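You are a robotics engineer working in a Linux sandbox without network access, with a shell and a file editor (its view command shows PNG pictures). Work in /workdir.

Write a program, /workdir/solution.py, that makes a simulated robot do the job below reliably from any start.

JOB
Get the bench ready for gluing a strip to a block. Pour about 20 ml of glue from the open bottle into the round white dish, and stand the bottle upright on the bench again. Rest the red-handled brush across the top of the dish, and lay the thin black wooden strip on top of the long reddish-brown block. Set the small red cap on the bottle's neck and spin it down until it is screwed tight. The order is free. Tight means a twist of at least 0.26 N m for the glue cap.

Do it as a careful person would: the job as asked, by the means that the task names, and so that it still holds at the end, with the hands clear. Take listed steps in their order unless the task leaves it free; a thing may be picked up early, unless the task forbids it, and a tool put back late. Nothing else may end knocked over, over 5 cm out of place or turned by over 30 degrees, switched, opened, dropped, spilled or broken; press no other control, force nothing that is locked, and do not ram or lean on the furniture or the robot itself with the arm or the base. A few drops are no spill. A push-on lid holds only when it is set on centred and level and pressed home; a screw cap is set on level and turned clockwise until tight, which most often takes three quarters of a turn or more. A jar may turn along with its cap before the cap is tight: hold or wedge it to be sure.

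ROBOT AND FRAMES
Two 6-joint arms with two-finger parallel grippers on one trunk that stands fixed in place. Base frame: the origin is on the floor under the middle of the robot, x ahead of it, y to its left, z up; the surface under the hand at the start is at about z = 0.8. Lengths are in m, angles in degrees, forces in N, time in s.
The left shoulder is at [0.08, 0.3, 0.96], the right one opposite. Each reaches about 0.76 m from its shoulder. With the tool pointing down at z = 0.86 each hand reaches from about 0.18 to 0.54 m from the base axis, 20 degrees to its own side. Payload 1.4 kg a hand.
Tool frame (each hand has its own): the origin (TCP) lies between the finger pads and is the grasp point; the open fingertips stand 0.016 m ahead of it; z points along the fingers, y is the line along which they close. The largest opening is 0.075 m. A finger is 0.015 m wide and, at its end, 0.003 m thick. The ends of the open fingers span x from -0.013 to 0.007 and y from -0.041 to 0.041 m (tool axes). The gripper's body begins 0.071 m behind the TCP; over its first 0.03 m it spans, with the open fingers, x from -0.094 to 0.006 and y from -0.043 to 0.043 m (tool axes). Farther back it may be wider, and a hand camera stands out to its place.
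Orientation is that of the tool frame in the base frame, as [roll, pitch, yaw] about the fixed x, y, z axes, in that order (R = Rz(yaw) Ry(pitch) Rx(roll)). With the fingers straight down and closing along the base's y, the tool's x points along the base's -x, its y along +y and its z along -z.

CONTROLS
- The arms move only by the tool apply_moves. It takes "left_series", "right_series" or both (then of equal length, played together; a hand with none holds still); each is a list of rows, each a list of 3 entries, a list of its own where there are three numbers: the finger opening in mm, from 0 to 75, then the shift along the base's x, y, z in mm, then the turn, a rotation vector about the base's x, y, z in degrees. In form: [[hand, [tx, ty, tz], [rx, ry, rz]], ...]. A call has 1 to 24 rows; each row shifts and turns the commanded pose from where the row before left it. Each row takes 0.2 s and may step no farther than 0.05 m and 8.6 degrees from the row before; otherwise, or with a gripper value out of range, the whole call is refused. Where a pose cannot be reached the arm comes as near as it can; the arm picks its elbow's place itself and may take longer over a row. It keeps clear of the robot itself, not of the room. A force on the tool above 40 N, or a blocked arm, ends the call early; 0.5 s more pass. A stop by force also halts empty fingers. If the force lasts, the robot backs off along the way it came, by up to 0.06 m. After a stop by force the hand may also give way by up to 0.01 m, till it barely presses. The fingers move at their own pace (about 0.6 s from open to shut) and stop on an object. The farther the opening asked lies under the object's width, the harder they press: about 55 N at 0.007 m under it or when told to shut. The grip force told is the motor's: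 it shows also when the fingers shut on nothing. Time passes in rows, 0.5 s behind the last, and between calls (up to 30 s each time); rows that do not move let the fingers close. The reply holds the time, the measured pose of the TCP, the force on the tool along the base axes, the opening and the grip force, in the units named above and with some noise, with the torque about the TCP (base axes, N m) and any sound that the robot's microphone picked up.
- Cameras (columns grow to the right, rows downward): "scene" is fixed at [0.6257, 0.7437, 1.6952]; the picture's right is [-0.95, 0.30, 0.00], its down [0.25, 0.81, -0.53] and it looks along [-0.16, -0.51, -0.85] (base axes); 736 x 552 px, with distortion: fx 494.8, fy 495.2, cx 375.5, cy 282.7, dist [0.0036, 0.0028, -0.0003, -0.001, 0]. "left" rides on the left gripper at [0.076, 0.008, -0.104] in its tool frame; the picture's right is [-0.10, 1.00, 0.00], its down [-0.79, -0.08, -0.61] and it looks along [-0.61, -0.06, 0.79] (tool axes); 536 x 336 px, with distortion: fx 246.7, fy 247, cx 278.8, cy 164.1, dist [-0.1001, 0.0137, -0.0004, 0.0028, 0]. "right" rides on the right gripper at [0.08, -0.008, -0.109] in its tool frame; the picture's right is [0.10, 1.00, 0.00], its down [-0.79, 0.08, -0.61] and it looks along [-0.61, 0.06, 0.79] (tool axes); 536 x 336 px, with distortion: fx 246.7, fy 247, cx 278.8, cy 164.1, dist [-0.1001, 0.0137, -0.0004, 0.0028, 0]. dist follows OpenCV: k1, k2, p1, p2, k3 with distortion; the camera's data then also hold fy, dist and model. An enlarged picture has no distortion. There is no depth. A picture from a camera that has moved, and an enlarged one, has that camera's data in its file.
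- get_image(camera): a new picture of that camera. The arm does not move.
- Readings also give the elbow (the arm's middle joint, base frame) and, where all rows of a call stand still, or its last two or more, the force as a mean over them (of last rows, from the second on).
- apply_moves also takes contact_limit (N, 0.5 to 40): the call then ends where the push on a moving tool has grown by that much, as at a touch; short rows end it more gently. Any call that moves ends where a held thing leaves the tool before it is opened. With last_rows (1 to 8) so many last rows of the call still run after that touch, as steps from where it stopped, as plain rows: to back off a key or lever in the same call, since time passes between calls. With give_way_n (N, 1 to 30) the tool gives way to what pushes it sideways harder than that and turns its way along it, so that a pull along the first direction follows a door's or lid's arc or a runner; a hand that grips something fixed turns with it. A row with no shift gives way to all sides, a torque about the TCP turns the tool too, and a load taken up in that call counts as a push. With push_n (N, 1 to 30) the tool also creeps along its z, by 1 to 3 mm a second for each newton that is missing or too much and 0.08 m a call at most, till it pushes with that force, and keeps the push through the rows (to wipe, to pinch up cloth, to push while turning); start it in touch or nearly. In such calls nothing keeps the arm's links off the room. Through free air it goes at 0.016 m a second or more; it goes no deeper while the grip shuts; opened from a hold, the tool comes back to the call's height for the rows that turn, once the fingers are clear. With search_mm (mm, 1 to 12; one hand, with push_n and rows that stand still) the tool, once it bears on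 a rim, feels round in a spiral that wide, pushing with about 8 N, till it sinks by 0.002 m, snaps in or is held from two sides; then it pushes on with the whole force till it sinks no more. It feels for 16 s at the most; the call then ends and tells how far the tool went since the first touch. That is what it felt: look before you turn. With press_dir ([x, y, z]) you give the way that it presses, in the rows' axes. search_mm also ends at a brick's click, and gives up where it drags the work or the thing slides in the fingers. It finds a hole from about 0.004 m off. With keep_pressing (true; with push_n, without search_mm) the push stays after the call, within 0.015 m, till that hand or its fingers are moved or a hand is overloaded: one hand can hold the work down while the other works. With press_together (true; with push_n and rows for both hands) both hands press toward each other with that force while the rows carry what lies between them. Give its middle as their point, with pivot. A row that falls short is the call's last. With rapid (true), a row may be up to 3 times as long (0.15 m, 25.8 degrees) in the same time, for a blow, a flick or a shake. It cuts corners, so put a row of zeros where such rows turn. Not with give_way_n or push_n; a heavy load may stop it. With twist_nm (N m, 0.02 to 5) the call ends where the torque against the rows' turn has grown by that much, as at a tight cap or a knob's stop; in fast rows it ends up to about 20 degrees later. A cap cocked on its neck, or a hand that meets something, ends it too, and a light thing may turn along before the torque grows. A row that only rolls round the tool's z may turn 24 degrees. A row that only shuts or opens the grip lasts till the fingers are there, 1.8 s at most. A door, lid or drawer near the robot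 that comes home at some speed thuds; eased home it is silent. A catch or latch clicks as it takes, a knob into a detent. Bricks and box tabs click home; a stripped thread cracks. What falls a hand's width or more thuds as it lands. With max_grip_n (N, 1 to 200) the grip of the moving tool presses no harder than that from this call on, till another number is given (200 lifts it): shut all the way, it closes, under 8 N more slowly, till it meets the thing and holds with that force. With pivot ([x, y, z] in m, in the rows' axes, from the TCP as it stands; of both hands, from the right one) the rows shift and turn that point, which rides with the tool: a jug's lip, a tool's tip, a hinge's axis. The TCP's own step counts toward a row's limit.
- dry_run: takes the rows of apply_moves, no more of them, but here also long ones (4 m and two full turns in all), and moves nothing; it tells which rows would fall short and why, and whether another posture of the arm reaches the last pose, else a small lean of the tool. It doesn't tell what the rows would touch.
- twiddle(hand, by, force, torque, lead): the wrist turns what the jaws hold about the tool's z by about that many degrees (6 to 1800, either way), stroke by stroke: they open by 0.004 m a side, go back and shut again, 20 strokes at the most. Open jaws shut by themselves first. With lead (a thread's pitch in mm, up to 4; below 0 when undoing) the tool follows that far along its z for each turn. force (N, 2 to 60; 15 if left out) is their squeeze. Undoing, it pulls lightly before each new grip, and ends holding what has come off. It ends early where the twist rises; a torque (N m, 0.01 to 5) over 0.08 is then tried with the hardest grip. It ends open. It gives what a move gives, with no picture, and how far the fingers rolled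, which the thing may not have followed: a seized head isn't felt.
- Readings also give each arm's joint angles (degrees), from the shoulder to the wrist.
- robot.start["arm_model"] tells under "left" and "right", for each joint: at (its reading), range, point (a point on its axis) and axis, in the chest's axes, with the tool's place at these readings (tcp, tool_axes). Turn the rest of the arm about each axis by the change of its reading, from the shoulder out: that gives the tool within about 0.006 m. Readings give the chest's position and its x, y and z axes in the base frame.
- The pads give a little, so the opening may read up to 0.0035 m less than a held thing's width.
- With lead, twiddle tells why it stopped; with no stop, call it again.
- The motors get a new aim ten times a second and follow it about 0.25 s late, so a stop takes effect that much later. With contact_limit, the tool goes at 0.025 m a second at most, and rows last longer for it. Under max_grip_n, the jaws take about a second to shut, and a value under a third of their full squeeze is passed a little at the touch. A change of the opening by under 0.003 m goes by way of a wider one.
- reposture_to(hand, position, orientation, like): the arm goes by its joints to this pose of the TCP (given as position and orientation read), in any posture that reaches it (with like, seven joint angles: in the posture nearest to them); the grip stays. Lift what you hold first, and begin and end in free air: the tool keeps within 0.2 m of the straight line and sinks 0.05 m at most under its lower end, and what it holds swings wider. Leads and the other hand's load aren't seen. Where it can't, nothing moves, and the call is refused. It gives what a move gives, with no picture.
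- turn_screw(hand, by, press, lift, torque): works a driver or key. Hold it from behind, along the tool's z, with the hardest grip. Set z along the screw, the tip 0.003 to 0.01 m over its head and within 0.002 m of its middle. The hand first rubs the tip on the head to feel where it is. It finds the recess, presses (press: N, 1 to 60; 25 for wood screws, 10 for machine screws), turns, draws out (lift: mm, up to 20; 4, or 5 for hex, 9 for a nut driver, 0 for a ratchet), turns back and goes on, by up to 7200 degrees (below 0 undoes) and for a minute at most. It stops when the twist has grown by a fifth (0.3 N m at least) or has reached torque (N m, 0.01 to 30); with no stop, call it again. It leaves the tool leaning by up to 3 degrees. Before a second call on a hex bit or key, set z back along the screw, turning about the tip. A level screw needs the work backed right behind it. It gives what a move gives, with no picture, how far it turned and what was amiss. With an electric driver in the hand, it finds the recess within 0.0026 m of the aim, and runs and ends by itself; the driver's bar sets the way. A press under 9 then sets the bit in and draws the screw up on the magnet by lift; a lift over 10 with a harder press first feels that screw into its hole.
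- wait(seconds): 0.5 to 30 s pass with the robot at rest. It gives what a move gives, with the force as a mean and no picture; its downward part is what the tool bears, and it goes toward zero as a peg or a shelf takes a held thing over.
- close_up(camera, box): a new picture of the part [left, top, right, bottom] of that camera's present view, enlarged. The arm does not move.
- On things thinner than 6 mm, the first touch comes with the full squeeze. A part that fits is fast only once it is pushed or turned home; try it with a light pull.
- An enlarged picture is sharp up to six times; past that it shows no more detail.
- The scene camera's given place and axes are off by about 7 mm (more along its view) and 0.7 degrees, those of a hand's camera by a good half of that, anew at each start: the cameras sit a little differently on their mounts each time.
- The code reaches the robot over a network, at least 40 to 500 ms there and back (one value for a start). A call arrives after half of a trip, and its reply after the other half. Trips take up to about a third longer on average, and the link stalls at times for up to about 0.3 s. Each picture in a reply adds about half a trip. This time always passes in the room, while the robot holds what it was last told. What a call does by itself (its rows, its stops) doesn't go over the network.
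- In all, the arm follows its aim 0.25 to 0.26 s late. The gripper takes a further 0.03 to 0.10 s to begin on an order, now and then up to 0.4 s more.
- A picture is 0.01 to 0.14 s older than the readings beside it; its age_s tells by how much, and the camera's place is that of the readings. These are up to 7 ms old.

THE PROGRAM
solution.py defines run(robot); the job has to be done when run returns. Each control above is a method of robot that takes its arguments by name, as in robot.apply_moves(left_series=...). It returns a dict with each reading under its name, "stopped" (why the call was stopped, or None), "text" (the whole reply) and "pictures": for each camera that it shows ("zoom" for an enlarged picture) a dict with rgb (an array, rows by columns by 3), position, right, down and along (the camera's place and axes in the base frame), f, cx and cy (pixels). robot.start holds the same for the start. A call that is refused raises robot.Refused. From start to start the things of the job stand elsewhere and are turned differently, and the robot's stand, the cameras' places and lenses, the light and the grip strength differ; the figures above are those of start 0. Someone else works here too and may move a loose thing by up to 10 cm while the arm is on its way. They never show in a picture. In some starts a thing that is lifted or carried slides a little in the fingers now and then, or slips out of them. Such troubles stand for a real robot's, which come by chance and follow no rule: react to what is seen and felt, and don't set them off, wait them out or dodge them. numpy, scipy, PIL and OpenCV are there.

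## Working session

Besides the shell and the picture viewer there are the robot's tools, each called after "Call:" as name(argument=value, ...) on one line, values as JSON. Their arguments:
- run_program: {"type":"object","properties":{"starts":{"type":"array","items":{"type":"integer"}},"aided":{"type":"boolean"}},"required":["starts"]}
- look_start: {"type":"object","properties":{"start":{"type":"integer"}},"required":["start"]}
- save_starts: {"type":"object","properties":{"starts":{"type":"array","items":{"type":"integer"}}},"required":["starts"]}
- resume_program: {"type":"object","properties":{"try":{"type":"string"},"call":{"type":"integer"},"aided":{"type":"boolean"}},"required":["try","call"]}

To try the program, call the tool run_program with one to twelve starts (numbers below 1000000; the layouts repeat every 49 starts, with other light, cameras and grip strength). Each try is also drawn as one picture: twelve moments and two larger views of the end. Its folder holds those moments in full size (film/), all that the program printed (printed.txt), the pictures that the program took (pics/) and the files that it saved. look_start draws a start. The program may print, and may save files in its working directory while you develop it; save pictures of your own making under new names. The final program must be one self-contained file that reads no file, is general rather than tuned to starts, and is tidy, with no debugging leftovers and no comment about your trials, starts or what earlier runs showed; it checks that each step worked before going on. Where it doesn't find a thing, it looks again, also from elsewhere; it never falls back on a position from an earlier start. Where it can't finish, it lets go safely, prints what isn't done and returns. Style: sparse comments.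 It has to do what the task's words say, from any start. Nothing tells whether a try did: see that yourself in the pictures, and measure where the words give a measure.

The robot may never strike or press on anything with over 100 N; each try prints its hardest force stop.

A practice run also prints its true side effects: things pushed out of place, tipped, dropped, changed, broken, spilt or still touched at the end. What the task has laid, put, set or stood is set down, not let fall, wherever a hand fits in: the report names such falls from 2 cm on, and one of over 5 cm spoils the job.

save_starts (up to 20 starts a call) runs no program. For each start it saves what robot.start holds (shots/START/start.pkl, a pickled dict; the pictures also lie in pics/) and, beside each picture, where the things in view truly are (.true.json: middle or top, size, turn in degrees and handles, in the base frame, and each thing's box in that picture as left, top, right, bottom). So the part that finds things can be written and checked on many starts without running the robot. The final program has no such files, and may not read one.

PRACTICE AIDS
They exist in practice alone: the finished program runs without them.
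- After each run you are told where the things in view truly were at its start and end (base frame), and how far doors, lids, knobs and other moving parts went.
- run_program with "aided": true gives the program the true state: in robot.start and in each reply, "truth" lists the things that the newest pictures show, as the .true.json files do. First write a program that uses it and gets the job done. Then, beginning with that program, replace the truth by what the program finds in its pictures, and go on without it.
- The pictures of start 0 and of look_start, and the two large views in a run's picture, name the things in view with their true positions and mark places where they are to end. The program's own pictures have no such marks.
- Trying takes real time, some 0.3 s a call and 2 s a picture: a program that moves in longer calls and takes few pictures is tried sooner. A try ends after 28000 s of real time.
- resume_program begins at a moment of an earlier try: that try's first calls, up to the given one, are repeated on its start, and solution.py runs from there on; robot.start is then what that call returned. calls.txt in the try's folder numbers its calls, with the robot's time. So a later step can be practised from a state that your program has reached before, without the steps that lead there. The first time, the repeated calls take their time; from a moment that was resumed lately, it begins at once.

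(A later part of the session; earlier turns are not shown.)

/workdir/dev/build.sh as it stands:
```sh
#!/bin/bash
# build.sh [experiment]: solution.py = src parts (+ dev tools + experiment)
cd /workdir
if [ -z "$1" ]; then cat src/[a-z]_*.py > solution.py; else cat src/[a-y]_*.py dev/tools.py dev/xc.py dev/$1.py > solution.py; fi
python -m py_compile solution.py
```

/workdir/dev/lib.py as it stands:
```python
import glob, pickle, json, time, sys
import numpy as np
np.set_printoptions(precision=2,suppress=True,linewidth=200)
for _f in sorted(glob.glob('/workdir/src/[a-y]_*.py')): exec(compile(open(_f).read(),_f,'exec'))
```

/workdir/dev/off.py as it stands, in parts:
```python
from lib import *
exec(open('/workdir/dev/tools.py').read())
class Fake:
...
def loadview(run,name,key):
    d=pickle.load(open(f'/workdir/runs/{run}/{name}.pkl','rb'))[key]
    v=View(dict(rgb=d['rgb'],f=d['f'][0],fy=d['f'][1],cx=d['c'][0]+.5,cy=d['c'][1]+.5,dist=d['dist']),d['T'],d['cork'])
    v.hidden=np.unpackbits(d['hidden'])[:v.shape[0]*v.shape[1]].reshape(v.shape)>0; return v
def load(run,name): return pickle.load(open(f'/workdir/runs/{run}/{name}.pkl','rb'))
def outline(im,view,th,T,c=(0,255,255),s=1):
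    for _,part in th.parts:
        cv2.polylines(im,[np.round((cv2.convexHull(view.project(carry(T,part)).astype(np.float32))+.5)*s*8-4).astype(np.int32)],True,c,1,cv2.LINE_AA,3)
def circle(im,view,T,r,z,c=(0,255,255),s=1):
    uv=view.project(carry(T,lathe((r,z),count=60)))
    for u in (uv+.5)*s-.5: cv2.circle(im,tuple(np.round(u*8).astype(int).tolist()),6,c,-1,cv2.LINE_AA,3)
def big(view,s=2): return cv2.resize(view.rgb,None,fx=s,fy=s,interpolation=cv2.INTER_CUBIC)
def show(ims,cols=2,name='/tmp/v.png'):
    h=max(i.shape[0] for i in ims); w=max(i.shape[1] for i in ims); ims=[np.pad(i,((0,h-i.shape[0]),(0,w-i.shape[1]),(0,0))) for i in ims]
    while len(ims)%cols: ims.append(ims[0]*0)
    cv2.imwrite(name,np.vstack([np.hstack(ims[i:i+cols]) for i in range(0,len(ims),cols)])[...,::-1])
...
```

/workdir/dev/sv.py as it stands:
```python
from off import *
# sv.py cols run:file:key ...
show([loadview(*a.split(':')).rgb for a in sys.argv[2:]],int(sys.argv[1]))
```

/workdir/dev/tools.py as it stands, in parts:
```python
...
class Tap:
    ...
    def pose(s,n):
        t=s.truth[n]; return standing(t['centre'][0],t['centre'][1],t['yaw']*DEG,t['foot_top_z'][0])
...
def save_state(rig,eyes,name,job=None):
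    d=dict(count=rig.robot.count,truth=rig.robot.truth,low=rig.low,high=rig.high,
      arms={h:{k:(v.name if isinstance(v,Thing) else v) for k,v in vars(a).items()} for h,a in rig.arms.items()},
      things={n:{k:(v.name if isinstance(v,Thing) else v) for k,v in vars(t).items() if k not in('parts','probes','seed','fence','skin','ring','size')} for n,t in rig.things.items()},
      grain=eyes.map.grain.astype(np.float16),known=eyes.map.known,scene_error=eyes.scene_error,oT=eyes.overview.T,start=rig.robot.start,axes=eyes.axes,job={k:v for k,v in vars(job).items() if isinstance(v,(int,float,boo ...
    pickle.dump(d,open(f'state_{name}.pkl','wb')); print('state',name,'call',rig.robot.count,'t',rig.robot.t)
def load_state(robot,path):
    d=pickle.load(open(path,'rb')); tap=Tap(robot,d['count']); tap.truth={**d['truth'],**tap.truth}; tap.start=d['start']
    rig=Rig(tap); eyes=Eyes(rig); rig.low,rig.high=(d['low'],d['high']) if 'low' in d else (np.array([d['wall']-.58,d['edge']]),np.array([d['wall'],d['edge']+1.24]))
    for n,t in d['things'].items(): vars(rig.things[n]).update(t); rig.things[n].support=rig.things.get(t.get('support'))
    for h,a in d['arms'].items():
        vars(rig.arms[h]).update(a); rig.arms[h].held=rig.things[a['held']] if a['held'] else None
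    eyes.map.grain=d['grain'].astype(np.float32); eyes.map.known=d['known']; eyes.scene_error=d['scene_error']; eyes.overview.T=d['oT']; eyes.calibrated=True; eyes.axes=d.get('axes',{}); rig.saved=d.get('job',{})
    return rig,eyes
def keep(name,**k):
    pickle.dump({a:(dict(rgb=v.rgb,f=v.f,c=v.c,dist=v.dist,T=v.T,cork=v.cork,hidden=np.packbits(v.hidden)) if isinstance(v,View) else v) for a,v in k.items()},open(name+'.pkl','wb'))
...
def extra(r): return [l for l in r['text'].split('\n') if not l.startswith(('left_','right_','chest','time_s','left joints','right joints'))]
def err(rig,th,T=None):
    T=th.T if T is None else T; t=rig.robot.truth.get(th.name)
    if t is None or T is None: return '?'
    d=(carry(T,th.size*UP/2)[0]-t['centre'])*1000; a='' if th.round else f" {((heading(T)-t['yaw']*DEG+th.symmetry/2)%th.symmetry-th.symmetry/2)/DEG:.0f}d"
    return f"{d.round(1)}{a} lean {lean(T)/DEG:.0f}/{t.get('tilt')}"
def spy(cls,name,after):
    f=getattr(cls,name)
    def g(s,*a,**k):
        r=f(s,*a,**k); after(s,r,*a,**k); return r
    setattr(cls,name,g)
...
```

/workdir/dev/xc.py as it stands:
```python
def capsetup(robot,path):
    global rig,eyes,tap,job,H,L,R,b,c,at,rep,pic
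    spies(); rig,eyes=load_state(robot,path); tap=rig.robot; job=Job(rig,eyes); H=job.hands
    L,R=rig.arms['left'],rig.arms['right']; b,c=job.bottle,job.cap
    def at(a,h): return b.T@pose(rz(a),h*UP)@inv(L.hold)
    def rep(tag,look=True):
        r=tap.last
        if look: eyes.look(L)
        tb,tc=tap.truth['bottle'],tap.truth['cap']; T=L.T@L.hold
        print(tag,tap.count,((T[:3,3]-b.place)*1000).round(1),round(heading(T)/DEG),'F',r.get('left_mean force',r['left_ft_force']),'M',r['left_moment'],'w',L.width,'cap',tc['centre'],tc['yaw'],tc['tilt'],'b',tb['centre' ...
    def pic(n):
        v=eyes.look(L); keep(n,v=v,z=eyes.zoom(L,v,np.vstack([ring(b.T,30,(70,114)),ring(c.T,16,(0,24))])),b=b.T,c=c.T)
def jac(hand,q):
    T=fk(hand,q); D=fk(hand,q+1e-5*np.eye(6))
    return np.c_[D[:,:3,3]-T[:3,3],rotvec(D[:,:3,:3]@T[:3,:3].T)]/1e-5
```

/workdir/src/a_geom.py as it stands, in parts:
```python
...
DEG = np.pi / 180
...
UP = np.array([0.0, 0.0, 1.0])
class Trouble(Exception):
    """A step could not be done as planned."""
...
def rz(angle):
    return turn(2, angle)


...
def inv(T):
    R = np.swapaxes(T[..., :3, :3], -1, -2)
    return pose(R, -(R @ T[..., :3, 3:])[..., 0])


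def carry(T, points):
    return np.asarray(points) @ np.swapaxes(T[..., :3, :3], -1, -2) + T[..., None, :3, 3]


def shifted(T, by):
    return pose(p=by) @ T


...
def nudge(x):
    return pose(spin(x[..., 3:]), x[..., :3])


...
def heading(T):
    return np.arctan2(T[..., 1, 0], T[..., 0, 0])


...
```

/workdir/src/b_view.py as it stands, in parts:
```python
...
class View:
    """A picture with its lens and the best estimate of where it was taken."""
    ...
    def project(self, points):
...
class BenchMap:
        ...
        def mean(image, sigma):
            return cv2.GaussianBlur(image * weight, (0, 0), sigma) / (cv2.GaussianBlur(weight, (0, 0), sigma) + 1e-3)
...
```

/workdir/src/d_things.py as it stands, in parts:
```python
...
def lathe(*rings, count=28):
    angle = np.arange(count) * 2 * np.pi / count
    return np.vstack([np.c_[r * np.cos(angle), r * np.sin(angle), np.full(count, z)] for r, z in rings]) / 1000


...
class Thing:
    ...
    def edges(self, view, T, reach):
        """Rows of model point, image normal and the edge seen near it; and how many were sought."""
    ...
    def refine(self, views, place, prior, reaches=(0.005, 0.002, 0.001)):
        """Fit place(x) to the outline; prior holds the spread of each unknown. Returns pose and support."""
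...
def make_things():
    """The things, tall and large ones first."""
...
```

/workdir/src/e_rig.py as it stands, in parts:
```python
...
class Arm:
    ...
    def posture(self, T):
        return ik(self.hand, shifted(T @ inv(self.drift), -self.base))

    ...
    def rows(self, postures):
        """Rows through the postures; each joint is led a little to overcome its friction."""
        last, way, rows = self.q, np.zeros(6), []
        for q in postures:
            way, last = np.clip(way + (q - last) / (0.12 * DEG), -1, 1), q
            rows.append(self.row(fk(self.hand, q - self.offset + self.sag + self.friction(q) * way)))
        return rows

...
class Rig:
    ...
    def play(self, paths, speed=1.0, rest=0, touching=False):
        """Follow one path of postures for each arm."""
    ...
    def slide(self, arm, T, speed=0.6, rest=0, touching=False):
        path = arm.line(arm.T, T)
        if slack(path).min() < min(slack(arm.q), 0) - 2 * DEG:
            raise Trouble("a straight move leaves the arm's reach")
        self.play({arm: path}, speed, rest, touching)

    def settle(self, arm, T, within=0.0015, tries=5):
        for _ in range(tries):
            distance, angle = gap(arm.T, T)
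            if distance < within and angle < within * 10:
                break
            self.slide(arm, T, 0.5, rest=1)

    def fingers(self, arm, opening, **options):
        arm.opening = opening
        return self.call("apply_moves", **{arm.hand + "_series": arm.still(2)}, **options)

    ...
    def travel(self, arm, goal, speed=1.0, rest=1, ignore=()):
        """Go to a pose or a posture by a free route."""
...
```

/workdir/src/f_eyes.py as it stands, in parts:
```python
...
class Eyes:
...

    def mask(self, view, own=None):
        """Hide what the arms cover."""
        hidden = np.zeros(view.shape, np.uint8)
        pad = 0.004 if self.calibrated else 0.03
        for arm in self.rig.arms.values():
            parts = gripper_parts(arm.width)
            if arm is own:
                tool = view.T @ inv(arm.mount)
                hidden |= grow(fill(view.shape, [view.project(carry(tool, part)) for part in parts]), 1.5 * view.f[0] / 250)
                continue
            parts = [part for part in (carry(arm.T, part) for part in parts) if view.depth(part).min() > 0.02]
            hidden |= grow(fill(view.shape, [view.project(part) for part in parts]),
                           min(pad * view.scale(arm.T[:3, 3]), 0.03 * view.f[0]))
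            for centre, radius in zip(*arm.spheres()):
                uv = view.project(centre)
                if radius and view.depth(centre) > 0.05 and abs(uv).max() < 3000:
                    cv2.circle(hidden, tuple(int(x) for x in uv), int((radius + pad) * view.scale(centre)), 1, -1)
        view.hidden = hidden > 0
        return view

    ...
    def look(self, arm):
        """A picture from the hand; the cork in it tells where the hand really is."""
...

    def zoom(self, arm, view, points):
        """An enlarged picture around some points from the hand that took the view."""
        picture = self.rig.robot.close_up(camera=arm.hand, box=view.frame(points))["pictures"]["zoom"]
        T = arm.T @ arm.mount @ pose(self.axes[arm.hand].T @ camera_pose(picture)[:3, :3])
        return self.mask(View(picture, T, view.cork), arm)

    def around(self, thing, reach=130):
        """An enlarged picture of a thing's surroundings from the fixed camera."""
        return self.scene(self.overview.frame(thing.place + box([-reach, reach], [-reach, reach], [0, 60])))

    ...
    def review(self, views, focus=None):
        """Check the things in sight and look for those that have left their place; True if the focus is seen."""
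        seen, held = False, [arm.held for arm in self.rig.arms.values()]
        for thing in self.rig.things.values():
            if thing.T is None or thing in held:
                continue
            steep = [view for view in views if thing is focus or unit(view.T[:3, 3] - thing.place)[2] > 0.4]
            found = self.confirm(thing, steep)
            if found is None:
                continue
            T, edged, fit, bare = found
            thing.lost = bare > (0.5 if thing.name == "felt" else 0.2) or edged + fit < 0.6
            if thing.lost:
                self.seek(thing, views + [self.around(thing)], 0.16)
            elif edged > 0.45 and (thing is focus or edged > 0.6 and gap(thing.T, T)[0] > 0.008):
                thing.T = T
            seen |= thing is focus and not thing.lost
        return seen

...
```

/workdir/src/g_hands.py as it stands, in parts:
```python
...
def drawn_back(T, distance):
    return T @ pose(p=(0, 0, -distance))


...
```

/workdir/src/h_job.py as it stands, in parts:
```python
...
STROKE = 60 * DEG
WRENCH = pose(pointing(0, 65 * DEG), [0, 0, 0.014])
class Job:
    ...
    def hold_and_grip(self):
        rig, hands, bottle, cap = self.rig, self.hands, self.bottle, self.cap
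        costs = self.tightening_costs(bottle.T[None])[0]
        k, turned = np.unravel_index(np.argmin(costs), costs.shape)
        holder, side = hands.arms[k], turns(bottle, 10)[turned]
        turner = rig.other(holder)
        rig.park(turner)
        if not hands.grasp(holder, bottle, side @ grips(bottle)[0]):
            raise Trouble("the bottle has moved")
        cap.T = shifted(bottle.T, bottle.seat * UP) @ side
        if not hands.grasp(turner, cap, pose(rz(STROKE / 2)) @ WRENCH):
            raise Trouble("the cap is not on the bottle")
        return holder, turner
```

View /tmp/v.png

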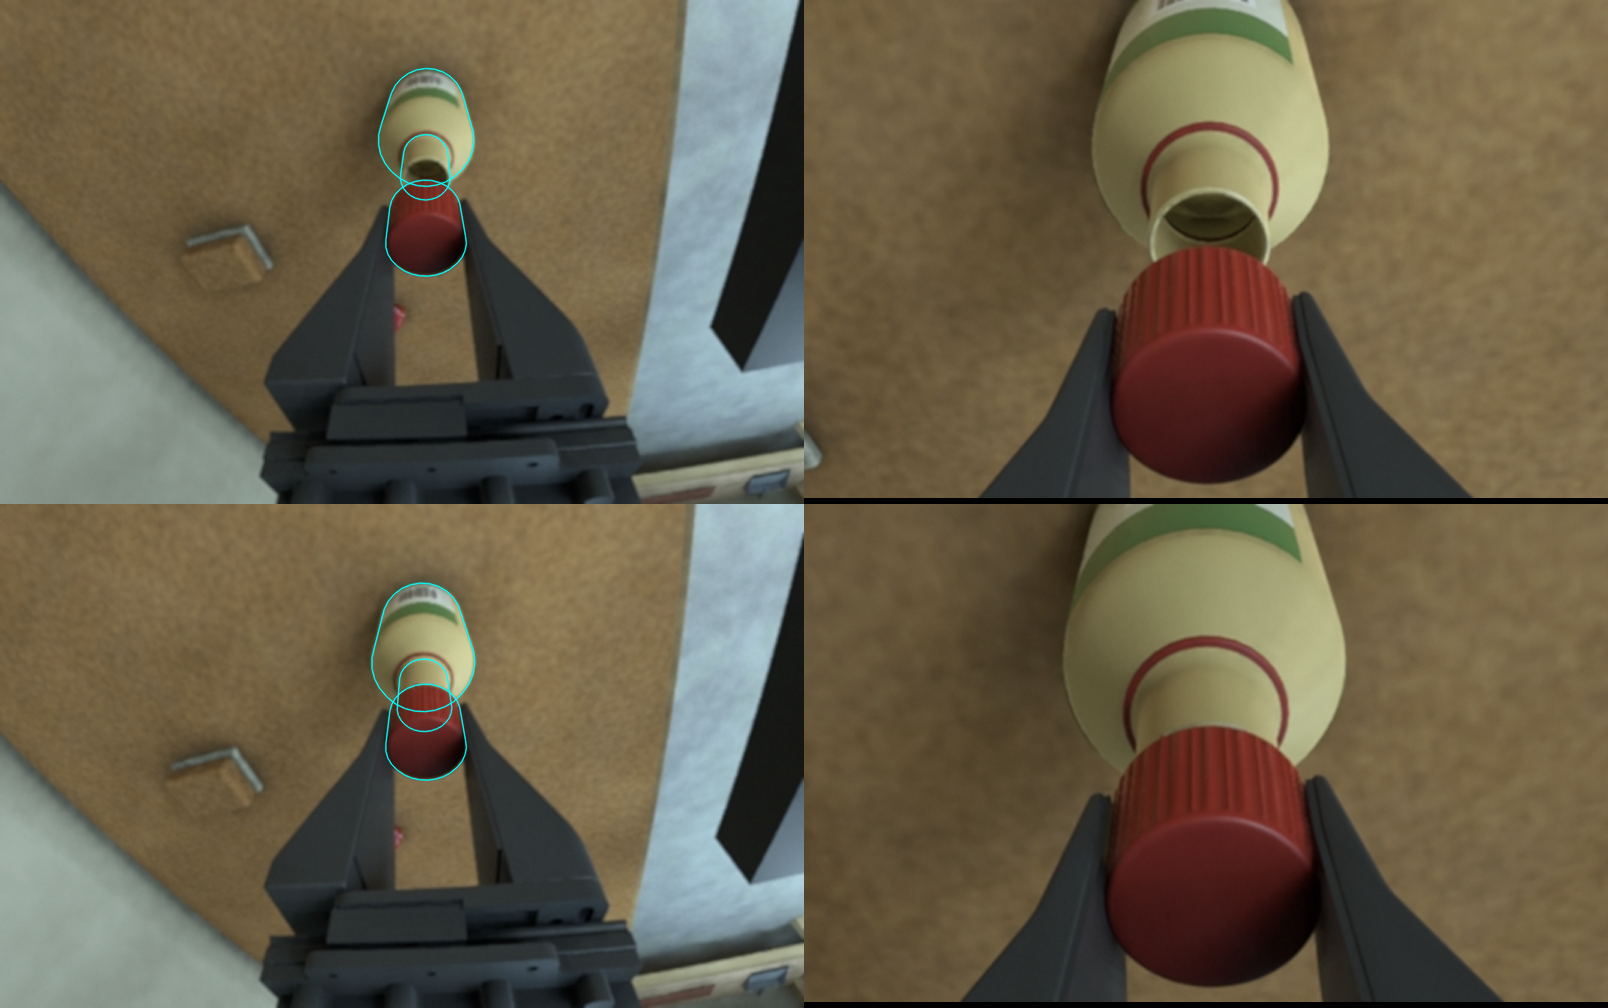

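```bash
cd /workdir; ls runs/031_start1/pics | tail -8; cat dev/sheet.py; python - <<'EOF'
import glob,cv2,numpy as np
f=sorted(glob.glob('/workdir/runs/031_start1/pics/*.png'))[-4:]
ims=[cv2.resize(cv2.imread(x),(536,336)) for x in f]
cv2.imwrite('/tmp/v.png',np.vstack([np.hstack(ims[:2]),np.hstack(ims[2:])]))
EOF
```

```text
081_left.json
081_left.png
084_left.json
084_left.png
091_left.json
091_left.png
096_right.json
096_right.png
import sys,pickle,cv2,numpy as np
# sheet.py run cols name:key ...
run,cols=sys.argv[1],int(sys.argv[2]); ims=[]
for a in sys.argv[3:]:
    n,k=a.split(':'); im=pickle.load(open(f'/workdir/runs/{run}/{n}.pkl','rb'))[k]['rgb']; im=cv2.resize(im,(536,336),interpolation=cv2.INTER_AREA)
    cv2.putText(im,a,(4,14),0,.5,(255,255,0),1); ims.append(im)
while len(ims)%cols: ims.append(ims[0]*0)
cv2.imwrite('/tmp/v.png',np.vstack([np.hstack(ims[i:i+cols]) for i in range(0,len(ims),cols)])[...,::-1])
```

View /tmp/v.png

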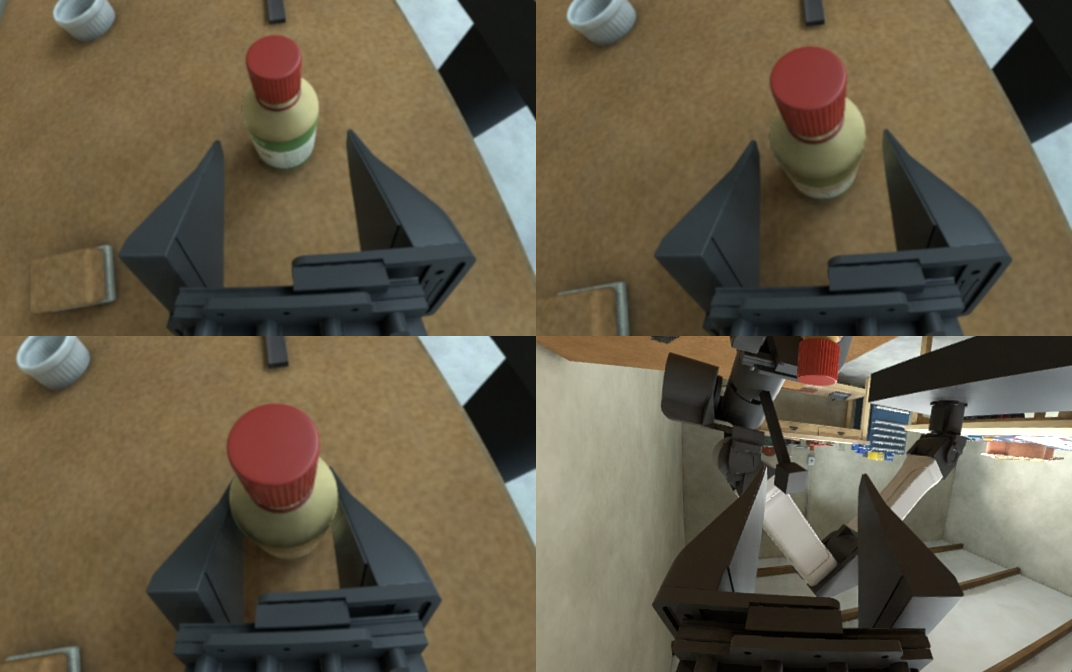

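```bash
cd /workdir; python - <<'EOF'
p='src/f_eyes.py'; s=open(p).read()
s=s.replace('''    def mask(self, view, own=None):
        """Hide what the arms cover."""
        hidden = np.zeros(view.shape, np.uint8)
        pad = 0.004 if self.calibrated else 0.03
        for arm in self.rig.arms.values():''','''    def mask(self, view, own=None, alone=False):
        """Hide what the arms cover."""
        hidden = np.zeros(view.shape, np.uint8)
        pad = 0.004 if self.calibrated else 0.03
        for arm in [own] if alone else self.rig.arms.values():''')
s=s.replace('''    def zoom(self, arm, view, points):''','''    def steer_by(self, arm, thing):
        """Correct the hand's pose by a thing just ahead of it whose place is known; False if it is not seen."""
        view = self.mask(self.look(arm), arm, alone=True)
        T, edged = thing.refine([view], lambda x: shifted(thing.T, x), [0.004] * 3, (0.009, 0.004, 0.002, 0.001))
        if edged > 0.5:
            arm.drift = arm.drift @ inv(arm.T) @ shifted(arm.T, thing.place - T[:3, 3])
        return edged > 0.5

    def zoom(self, arm, view, points):''')
s=s.replace('''bare > (0.5 if thing.name == "felt" else 0.2)''','''bare > (0.55 if thing.name in ("felt", "bottle") else 0.2)''')
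open(p,'w').write(s)
p='src/h_job.py'; s=open(p).read()
s=s[:s.index("        cap.T = shifted(bottle.T, bottle.seat * UP) @ side")]
s+='''        cap.T = shifted(bottle.T, bottle.seat * UP) @ side
        start = cap.T @ pose(rz(STROKE / 2)) @ WRENCH
        rig.fingers(turner, 0.05)
        rig.travel(turner, drawn_back(start, 0.055), rest=2)
        for back in (0.03, 0):
            if not self.eyes.steer_by(turner, cap):
                raise Trouble("the cap is not on the bottle")
            rig.slide(turner, drawn_back(start, back), 0.3, rest=2)
        return holder, turner
'''
open(p,'w').write(s)
EOF
cat > dev/x13.py <<'EOF'
def run(robot):
    capsetup(robot,'/workdir/runs/031_start1/state_capon.pkl')
    spy(Eyes,'steer_by',lambda s,r,arm,th: print('steer',r,arm.drift[:3,3]*1000))
    holder,turner=job.hold_and_grip(); save_state(rig,eyes,'ready'); print(holder.hand,err(rig,b),err(rig,c))
    keep('g',v=eyes.look(holder),z=eyes.look(turner),s=eyes.around(b,160))
    def tool(a): return c.T@pose(rz(a))@WRENCH
    def log(a):
        r=tap.last; tb,tc=tap.truth['bottle'],tap.truth['cap']; d=inv(c.T)@turner.T@inv(WRENCH)
        print(round(a/DEG),(d[:3,3]*1000).round(1),round(heading(d)/DEG,1),'F',np.round(r[turner.hand+'_mean force']),'Mz',turner.moment[2],holder.moment[2],'cap',tc['yaw'],tc['tilt'],tc['centre'][2],'b',tb['yaw'],tb['tilt'],extra(r)[:3] if r.get('stopped') or 'ound' in r['text'] else '',file=open('log2.txt','a'))
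    for s in range(5):
        rig.settle(turner,tool(STROKE/2),.001,3); rig.fingers(turner,0,max_grip_n=40)
        for a in np.array([15,0,-15,-30] if s<3 else np.arange(25,-31,-5))*DEG:
            now=heading(inv(c.T)@turner.T@inv(WRENCH))
            rig.play({turner:turner.posture(shifted(tool(np.linspace(now,a,12)),-.003*UP))},.4,rest=2,touching=True); log(a)
        rig.fingers(turner,.05); rig.play({turner:turner.posture(tool(np.linspace(-STROKE/2,STROKE/2,30)))},.8,rest=2); eyes.steer_by(turner,c); save_state(rig,eyes,f's{s}')
EOF
dev/build.sh x13
```

```text
(no output)
```

Call:
resume_program(try="031_start1", call=60, aided=true)

```text
start 1: the program ran to its end; ended at 249 s after 87 calls; force stops 0; side effects: glue is still touched; picture: runs/032_start1/film.png
truly, at the start (base frame, m): glue bottle middle [0.423, 0.109, 0.857], turned 100.0 degrees; glue dish middle [0.639, -0.141, 0.817], turned -142.0 degrees; cork-faced assembly bench top [0.54, 0.07, 0.8], turned -180.0 degrees; glue brush middle [0.545, 0.365, 0.808], turned 62.0 degrees; ebony strip middle [0.388, -0.087, 0.803], turned 82.0 degrees; mahogany block middle [0.379, -0.267, 0.809], turned -96.0 degrees; glue cap middle [0.469, 0.17, 0.812], turned -180.0 degrees; felt buffing block middle [0.639, 0.19, 0.815], turned -180.0 degrees
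truly, at the end (base frame, m): glue bottle middle [0.421, 0.109, 0.858], turned 96.0 degrees; glue dish middle [0.639, -0.141, 0.817], turned -142.0 degrees; cork-faced assembly bench top [0.54, 0.07, 0.8], turned -180.0 degrees; glue brush middle [0.545, 0.365, 0.808], turned 62.0 degrees; ebony strip middle [0.388, -0.087, 0.803], turned 82.0 degrees; mahogany block middle [0.379, -0.267, 0.809], turned -96.0 degrees; glue cap middle [0.421, 0.111, 0.906], turned -84.0 degrees; felt buffing block middle [0.639, 0.19, 0.815], turned -180.0 degrees
steer True [ 4.35 -1.2  -5.42]
steer True [ 3.96 -1.4  -3.9 ]
state ready call 77 t 111.6
left [ 0.3 -1.1  0. ] lean 0/0 [ 0.6 -0.8 -1. ] lean 0/0
steer True [ 3.27  2.   -2.6 ]
state s0 call 91 t 136.0
steer False [ 1.91 -0.18  0.37]
state s1 call 100 t 157.0
steer True [ 1.73  1.49 -2.08]
state s2 call 111 t 180.0
steer True [ 1.36  2.58 -2.83]
state s3 call 128 t 212.9
steer False [ 1.95 -0.04  0.35]
state s4 call 147 t 248.5
```

```bash
cd /workdir; cat runs/032_start1/log2.txt; cd dev; python sv.py 2 032_start1:g:v 032_start1:g:z 032_start1:g:s
```

```text
15 [0.6 0.8 1.1] 15.6 F [5. 2. 1.] Mz 0.09 -0.06 cap 175.0 0 0.908 b 100.0 0 
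0 [1.3 1.  1.2] 0.8 F [4. 1. 1.] Mz 0.11 -0.09 cap 160.0 0 0.908 b 100.0 0 
-15 [1.7 0.9 1.5] -14.4 F [4. 2. 0.] Mz 0.11 0.0 cap 145.0 0 0.908 b 100.0 0 
-30 [2.7 0.5 1.4] -29.5 F [2. 2. 0.] Mz 0.08 0.02 cap 130.0 0 0.908 b 100.0 0 
15 [1.4 2.  0.8] 16.5 F [ 3.  1. -1.] Mz 0.1 -0.05 cap 116.0 0 0.908 b 100.0 0 
0 [2.3 2.6 0.6] 1.4 F [3. 1. 0.] Mz 0.08 -0.05 cap 101.0 1 0.908 b 100.0 0 
-15 [2.9 2.4 0.6] -13.8 F [4. 2. 1.] Mz 0.08 -0.03 cap 86.0 1 0.908 b 100.0 1 
-30 [3.5 2.1 0.7] -29.0 F [2. 2. 1.] Mz 0.07 0.02 cap 71.0 1 0.907 b 100.0 1 
15 [ 0.6  1.3 -0.4] 16.1 F [5. 1. 0.] Mz 0.09 -0.11 cap 57.0 0 0.907 b 100.0 0 
0 [ 0.4  1.1 -0.3] 1.0 F [ 5.  3. -0.] Mz 0.04 -0.03 cap 42.0 0 0.907 b 100.0 0 
-15 [ 1.4  1.4 -0.1] -14.1 F [4. 2. 0.] Mz 0.08 -0.01 cap 26.0 1 0.907 b 100.0 1 
-30 [ 1.9  1.2 -0.3] -29.0 F [ 1.  0. -0.] Mz 0.07 -0.04 cap 12.0 0 0.907 b 100.0 0 
25 [1.1 1.6 1.5] 25.7 F [4. 1. 0.] Mz 0.09 -0.01 cap 7.0 0 0.907 b 100.0 0 
20 [1.1 1.6 1.5] 20.9 F [5. 2. 0.] Mz 0.09 0.01 cap 2.0 0 0.907 b 100.0 0 
15 [1.3 1.7 1.6] 16.0 F [5. 2. 1.] Mz 0.08 -0.03 cap -3.0 0 0.906 b 100.0 0 
10 [1.6 1.8 1.5] 11.1 F [5. 2. 0.] Mz 0.09 -0.02 cap -8.0 0 0.906 b 100.0 0 
5 [1.8 2.1 1.8] 6.3 F [4. 1. 0.] Mz 0.08 -0.09 cap -13.0 0 0.906 b 100.0 0 
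0 [2.4 1.8 1.6] 1.2 F [ 5.  2. -0.] Mz 0.06 0.0 cap -18.0 1 0.906 b 100.0 0 
-5 [2.7 1.9 1.6] -3.9 F [3. 1. 0.] Mz 0.11 -0.02 cap -23.0 0 0.906 b 100.0 0 
-10 [2.6 2.  1.6] -8.6 F [2. 0. 0.] Mz 0.07 -0.06 cap -27.0 1 0.906 b 100.0 0 
-15 [3.2 2.1 1.8] -14.0 F [4. 2. 1.] Mz 0.04 0.0 cap -33.0 0 0.906 b 100.0 0 
-20 [3.5 2.  1.9] -18.9 F [3. 1. 0.] Mz 0.1 -0.03 cap -38.0 1 0.906 b 100.0 1 
-25 [4.3 1.5 1.8] -23.7 F [3. 2. 0.] Mz 0.09 0.04 cap -42.0 1 0.906 b 100.0 1 
-30 [4.5 0.9 2. ] -28.8 F [2. 2. 0.] Mz 0.05 -0.02 cap -48.0 1 0.906 b 100.0 1 
25 [-0.1  2.  -0.3] 25.5 F [ 7.  3. -0.] Mz 0.05 -0.05 cap -52.0 0 0.906 b 100.0 0 
20 [-0.1  2.6 -0.3] 21.1 F [ 5.  2. -0.] Mz 0.15 -0.07 cap -57.0 0 0.906 b 100.0 0 
15 [ 0.1  2.8 -0.3] 16.1 F [6. 3. 0.] Mz 0.27 -0.2 cap -62.0 0 0.906 b 100.0 0 
10 [ 0.4  3.6 -0.2] 11.4 F [ 5.  2. -0.] Mz 0.34 -0.29 cap -66.0 0 0.906 b 100.0 0 
5 [ 0.2  3.8 -0.2] 7.2 F [5. 2. 0.] Mz 0.46 -0.37 cap -70.0 1 0.906 b 99.0 1 
0 [ 0.3  4.3 -0.1] 2.5 F [5. 2. 0.] Mz 0.48 -0.43 cap -75.0 1 0.906 b 99.0 1 
-5 [ 1.   4.6 -0. ] -2.1 F [5. 1. 0.] Mz 0.53 -0.47 cap -80.0 1 0.906 b 99.0 1 
-10 [ 1.   5.9 -0.1] -6.4 F [5. 1. 0.] Mz 0.69 -0.67 cap -83.0 1 0.906 b 97.0 2 
-15 [2.7 6.9 0.4] -10.8 F [6. 2. 0.] Mz 0.88 -0.81 cap -85.0 3 0.906 b 95.0 3 
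-20 [3.6 7.7 0.5] -15.6 F [5. 1. 0.] Mz 1.0 -0.9 cap -86.0 3 0.906 b 95.0 3 
-25 [4.2 7.1 0.8] -20.7 F [4. 2. 0.] Mz 0.88 -0.79 cap -86.0 3 0.906 b 95.0 3 
-30 [5.3 6.1 0.7] -25.7 F [4. 1. 0.] Mz 0.87 -0.75 cap -86.0 3 0.906 b 95.0 3 
```

```bash
cd /workdir; ls runs/032_start1/pics/*right.png | tail -7; python - <<'EOF'
import glob,cv2,numpy as np
f=sorted(glob.glob('/workdir/runs/032_start1/pics/*right.png'))
f=[f[0],f[1],f[-4],f[-1]]
ims=[cv2.resize(cv2.imread(x),(536,336)) for x in f]
cv2.imwrite('/tmp/v.png',np.vstack([np.hstack(ims[:2]),np.hstack(ims[2:])]))
EOF
```

```text
runs/032_start1/pics/096_right.png
runs/032_start1/pics/100_right.png
runs/032_start1/pics/115_right.png
runs/032_start1/pics/127_right.png
runs/032_start1/pics/140_right.png
runs/032_start1/pics/160_right.png
runs/032_start1/pics/182_right.png
```

View /tmp/v.png

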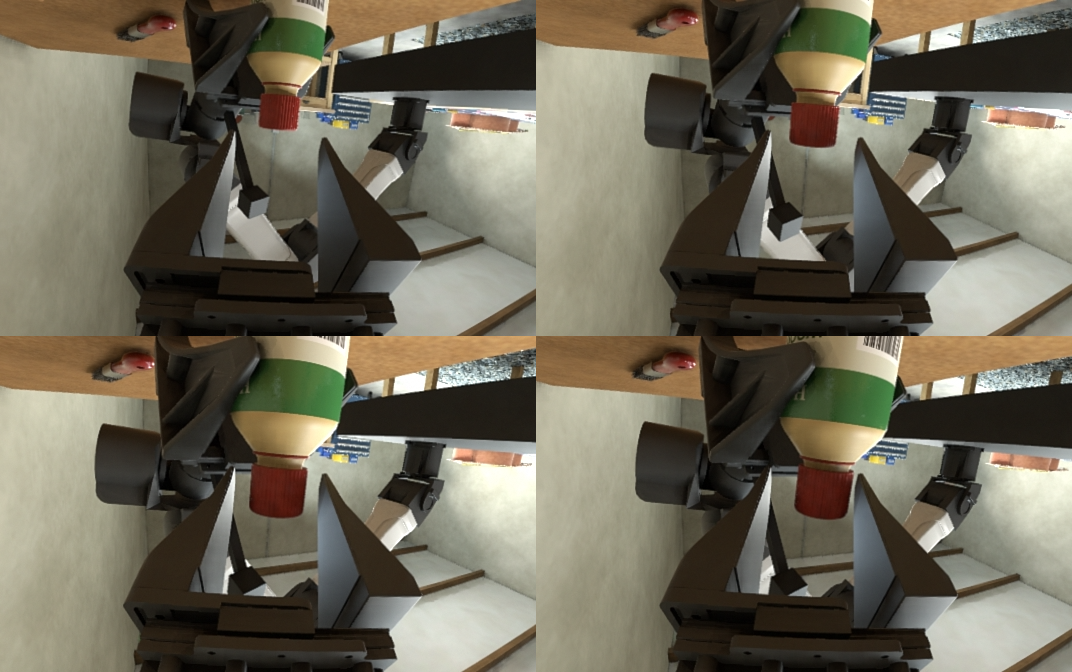

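```bash
cd /workdir/dev; cat >> off.py <<'EOF'
def state(run,name):
    p=f'/workdir/runs/{run}/state_{name}.pkl'; return load_state(Fake(pickle.load(open(p,'rb'))['start']),p)
def picture(run,n):
    d=json.load(open(f'/workdir/runs/{run}/pics/{n}.json')); d['rgb']=cv2.imread(f'/workdir/runs/{run}/pics/{n}.png')[...,::-1].copy(); return d
EOF
cat > /tmp/a.py <<'EOF'
import sys; sys.path.insert(0,'/workdir/dev')
from off import *
ims=[]
for s,n in (('s1','127_right'),('s4','182_right'),('s2','140_right')):
    rig,eyes=state('032_start1',s); a=rig.arms['right']; c=rig.things['cap']
    v=eyes.mask(View(picture('032_start1',n),a.T@a.mount),a,True); print(v.cork)
    T,e=c.refine([v],lambda x: shifted(c.T,x),[.004]*3,(.009,.004,.002,.001)); print(e,(T-c.T)[:3,3]*1000)
    im=big(v,4); outline(im,v,c,c.T,s=4); outline(im,v,c,T,(255,255,0),s=4)
    for r in c.edges(v,T,.001)[0]: cv2.circle(im,tuple(((r[5:]+.5)*4).astype(int).tolist()),2,(0,255,0),-1)
    ims.append(im[400:850,850:1400])
show(ims,3)
EOF
python /tmp/a.py
```

```text
[0.23 0.39 3.77]
0.4925373134328358 [ 1.21  3.26 -0.47]
[0.23 0.39 3.68]
0.44642857142857145 [-1.36  3.01 -1.19]
[0.23 0.39 3.68]
0.6 [-0.02  0.06  0.  ]
```

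View /tmp/v.png

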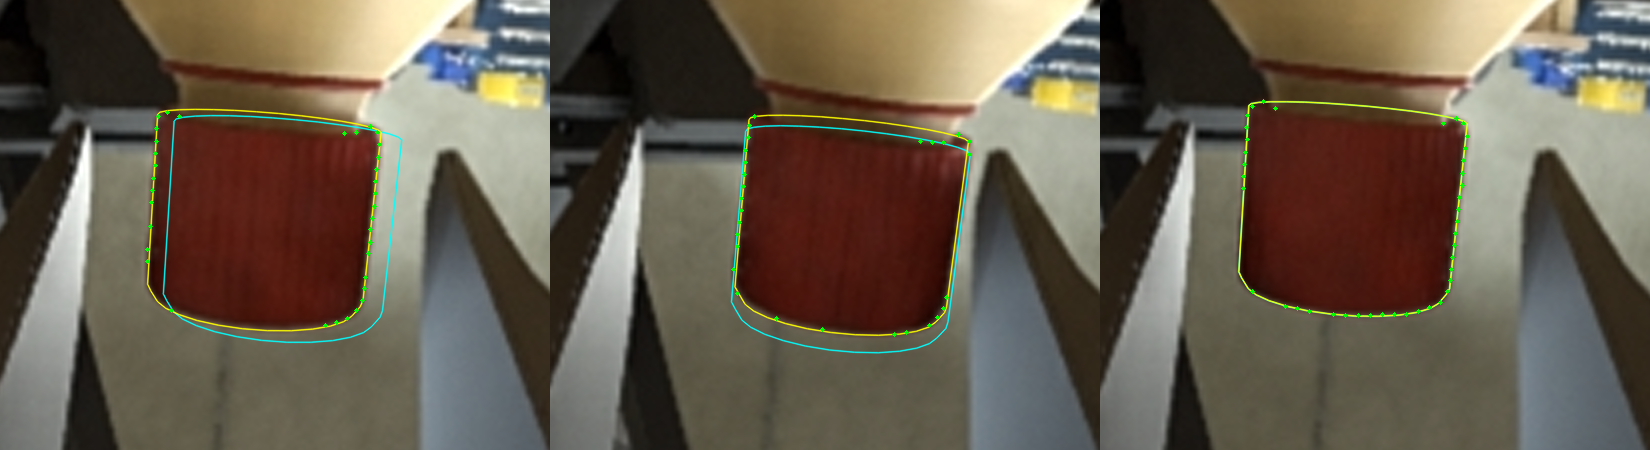

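```bash
cd /workdir/dev; cat > /tmp/a.py <<'EOF'
import sys; sys.path.insert(0,'/workdir/dev')
from off import *
ims=[]; ths=make_things(); c=ths['cap']
for n in ('a0','a1'):
    d=load('022_start1',n); v=loadview('022_start1',n,'z')
    for r,h in ((14.5,24),(14.5,23),(14.5,22),(14,24),(14,23),(14,22),(14.2,22.5)):
        c.parts=[('red',lathe((r,0),(r,h-1.2),(r-.4,h-.4),(r-1.2,h)))]
        T,e=c.refine([v],lambda x: d['c']@nudge(x),[.003]*3+[.01,.01,.001],(.002,.001,.0005)); rows=c.edges(v,T,.0005)[0]
        res=((v.project(carry(T,rows[:,:3]))-rows[:,5:])*rows[:,3:5]).sum(1)
        print(n,r,h,round(e,2),(T-d['c'])[:3,3]*1000,np.abs(res).mean().round(2))
        if n=='a1' and (r,h) in ((14.5,24),(14.2,22.5)):
            im=big(v,3); outline(im,v,c,T,s=3); circle(im,v,T,r-.4,h-.4,(255,255,0),3); ims.append(im[400:,500:1150])
show(ims)
EOF
python /tmp/a.py
```

```text
a0 14.5 24 0.78 [ 0.19  0.53 -1.04] 0.18
a0 14.5 23 0.75 [-0.06 -0.43  1.03] 0.21
a0 14.5 22 0.76 [-0.32 -1.49  3.22] 0.29
a0 14 24 0.8 [-0.35 -1.16  1.49] 0.2
a0 14 23 0.77 [-0.59 -2.27  3.75] 0.19
a0 14 22 0.76 [-0.85 -3.33  5.94] 0.23
a0 14.2 22.5 0.75 [-0.51 -2.04  3.73] 0.22
a1 14.5 24 0.81 [ 0.21  0.81 -1.35] 0.15
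a1 14.5 23 0.81 [-0.01 -0.2   0.76] 0.19
a1 14.5 22 0.84 [-0.25 -1.18  2.86] 0.29
a1 14 24 0.84 [-0.26 -0.99  1.3 ] 0.16
a1 14 23 0.81 [-0.48 -2.03  3.46] 0.16
a1 14 22 0.82 [-0.72 -3.09  5.65] 0.22
a1 14.2 22.5 0.81 [-0.41 -1.83  3.47] 0.19
```

View /tmp/v.png

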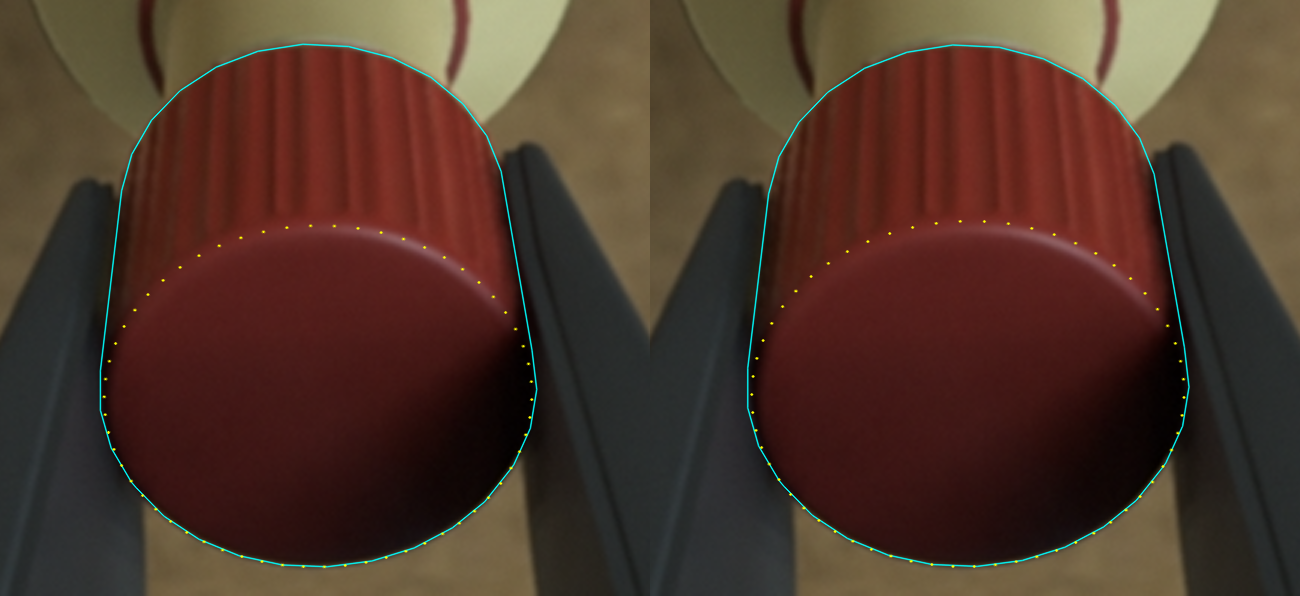

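```bash
cd /workdir/dev; python sheet.py 013_start1 3 r0:v r0:d p7:z p10:z p13:z e1:z f0:v f0:z f1:z; cat ../runs/013_start1/printed.txt | cut -c1-220 | tail -26
```

```text
0.0522 39.3
0.0522 True [-2.93 -5.4   2.71] [-0.29  0.1  -0.79] [ 0.95  2.78 -4.05] {'name': 'glue bottle', 'centre': [0.423, 0.111, 0.881], 'size': [0.053, 0.053, 0.114], 'yaw': 100.0, 'tilt': 1, 'foot_top_z': [0.823, 0.939]} [423.
state held call 34 t 49.1
0.9759783136053652 100.0 90.0 [[  7.85  57.77  50.22  48.08   5.19 104.71]
 [ 19.51  59.93  42.84  52.33  48.09  96.81]] [14.9  25.97 37.88 50.08 60.28 66.83 73.6 ] [ 5.97 12.75 19.53 26.26 32.91 39.07 44.14]
0.0522 True [1.42 2.12 3.98] 69.48634427823976 {'name': 'glue bottle', 'centre': [0.654, -0.187, 0.874], 'size': [0.053, 0.053, 0.114], 'yaw': -171.0, 'tilt': 69, 'foot_top_z': [0.829, 0.919]} [ 0.66 -0.2   0.88]
state ready call 42 t 77.8
{'apply_moves': [14, 161.885600566864, 48.8], 'get_image': [4, 3.7740323543548584, 0.0], 'close_up': [3, 4.706663370132446, 0.0]}
0 77 80.5 76.9 77 [ 7.1  1.3 -1.4] [] 171
1 80 82.4 79.7 80 [ 3.2 -0.1 -2.4] [] 179
2 82 84.0 81.6 82 [ 4.9  0.6 -2.1] [] 187
3 83 85.6 82.9 83 [-7.  -2.3 -1.9] [] 193
4 84 87.2 84.0 84 [ 6.4  1.2 -2.3] [] 204
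5 85 88.8 84.9 85 [-4.  -1.3 -2.5] [] 216
6 86 90.5 86.2 86 [ 1.7  0.9 -1.2] [] 230
7 86 91.9 86.3 86 [-0.7 -0.5 -0.5] [] 242
8 87 93.5 86.9 87 [ 1.   0.9 -1. ] [] 255
9 87 94.9 87.1 87 [ 6.7  2.4 -0.1] [] 267
10 88 96.5 87.9 88 [ 2.3  1.1 -0.1] [] 282
11 88 98.2 88.0 88 [6.2 2.7 0. ] [] 296
12 89 99.8 88.9 89 [ 4.  -0.2 -0.1] [] 311
13 89 101.2 89.0 89 [-3.8 -1.1 -2.6] [] 323
state poured call 75 t 106.5
{'apply_moves': [29, 341.41427731513977, 74.5], 'get_image': [5, 5.211901903152466, 0.0], 'close_up': [19, 45.325040102005005, 0.0], 'wait': [1, 9.458522319793701, 3.0]}
{'name': 'glue dish', 'centre': [0.639, -0.141, 0.817], 'size': [0.07, 0.068, 0.035], 'yaw': -142.0, 'tilt': 0, 'foot_top_z': [0.8, 0.835]} {'name': 'glue bottle', 'centre': [0.653, -0.238, 0.889], 'size': [0.053, 0.053,
{'apply_moves': [31, 351.88178300857544, 79.7], 'get_image': [7, 8.300126552581787, 0.0], 'close_up': [21, 48.73297119140625, 0.0], 'wait': [1, 9.458522319793701, 3.0]}
```

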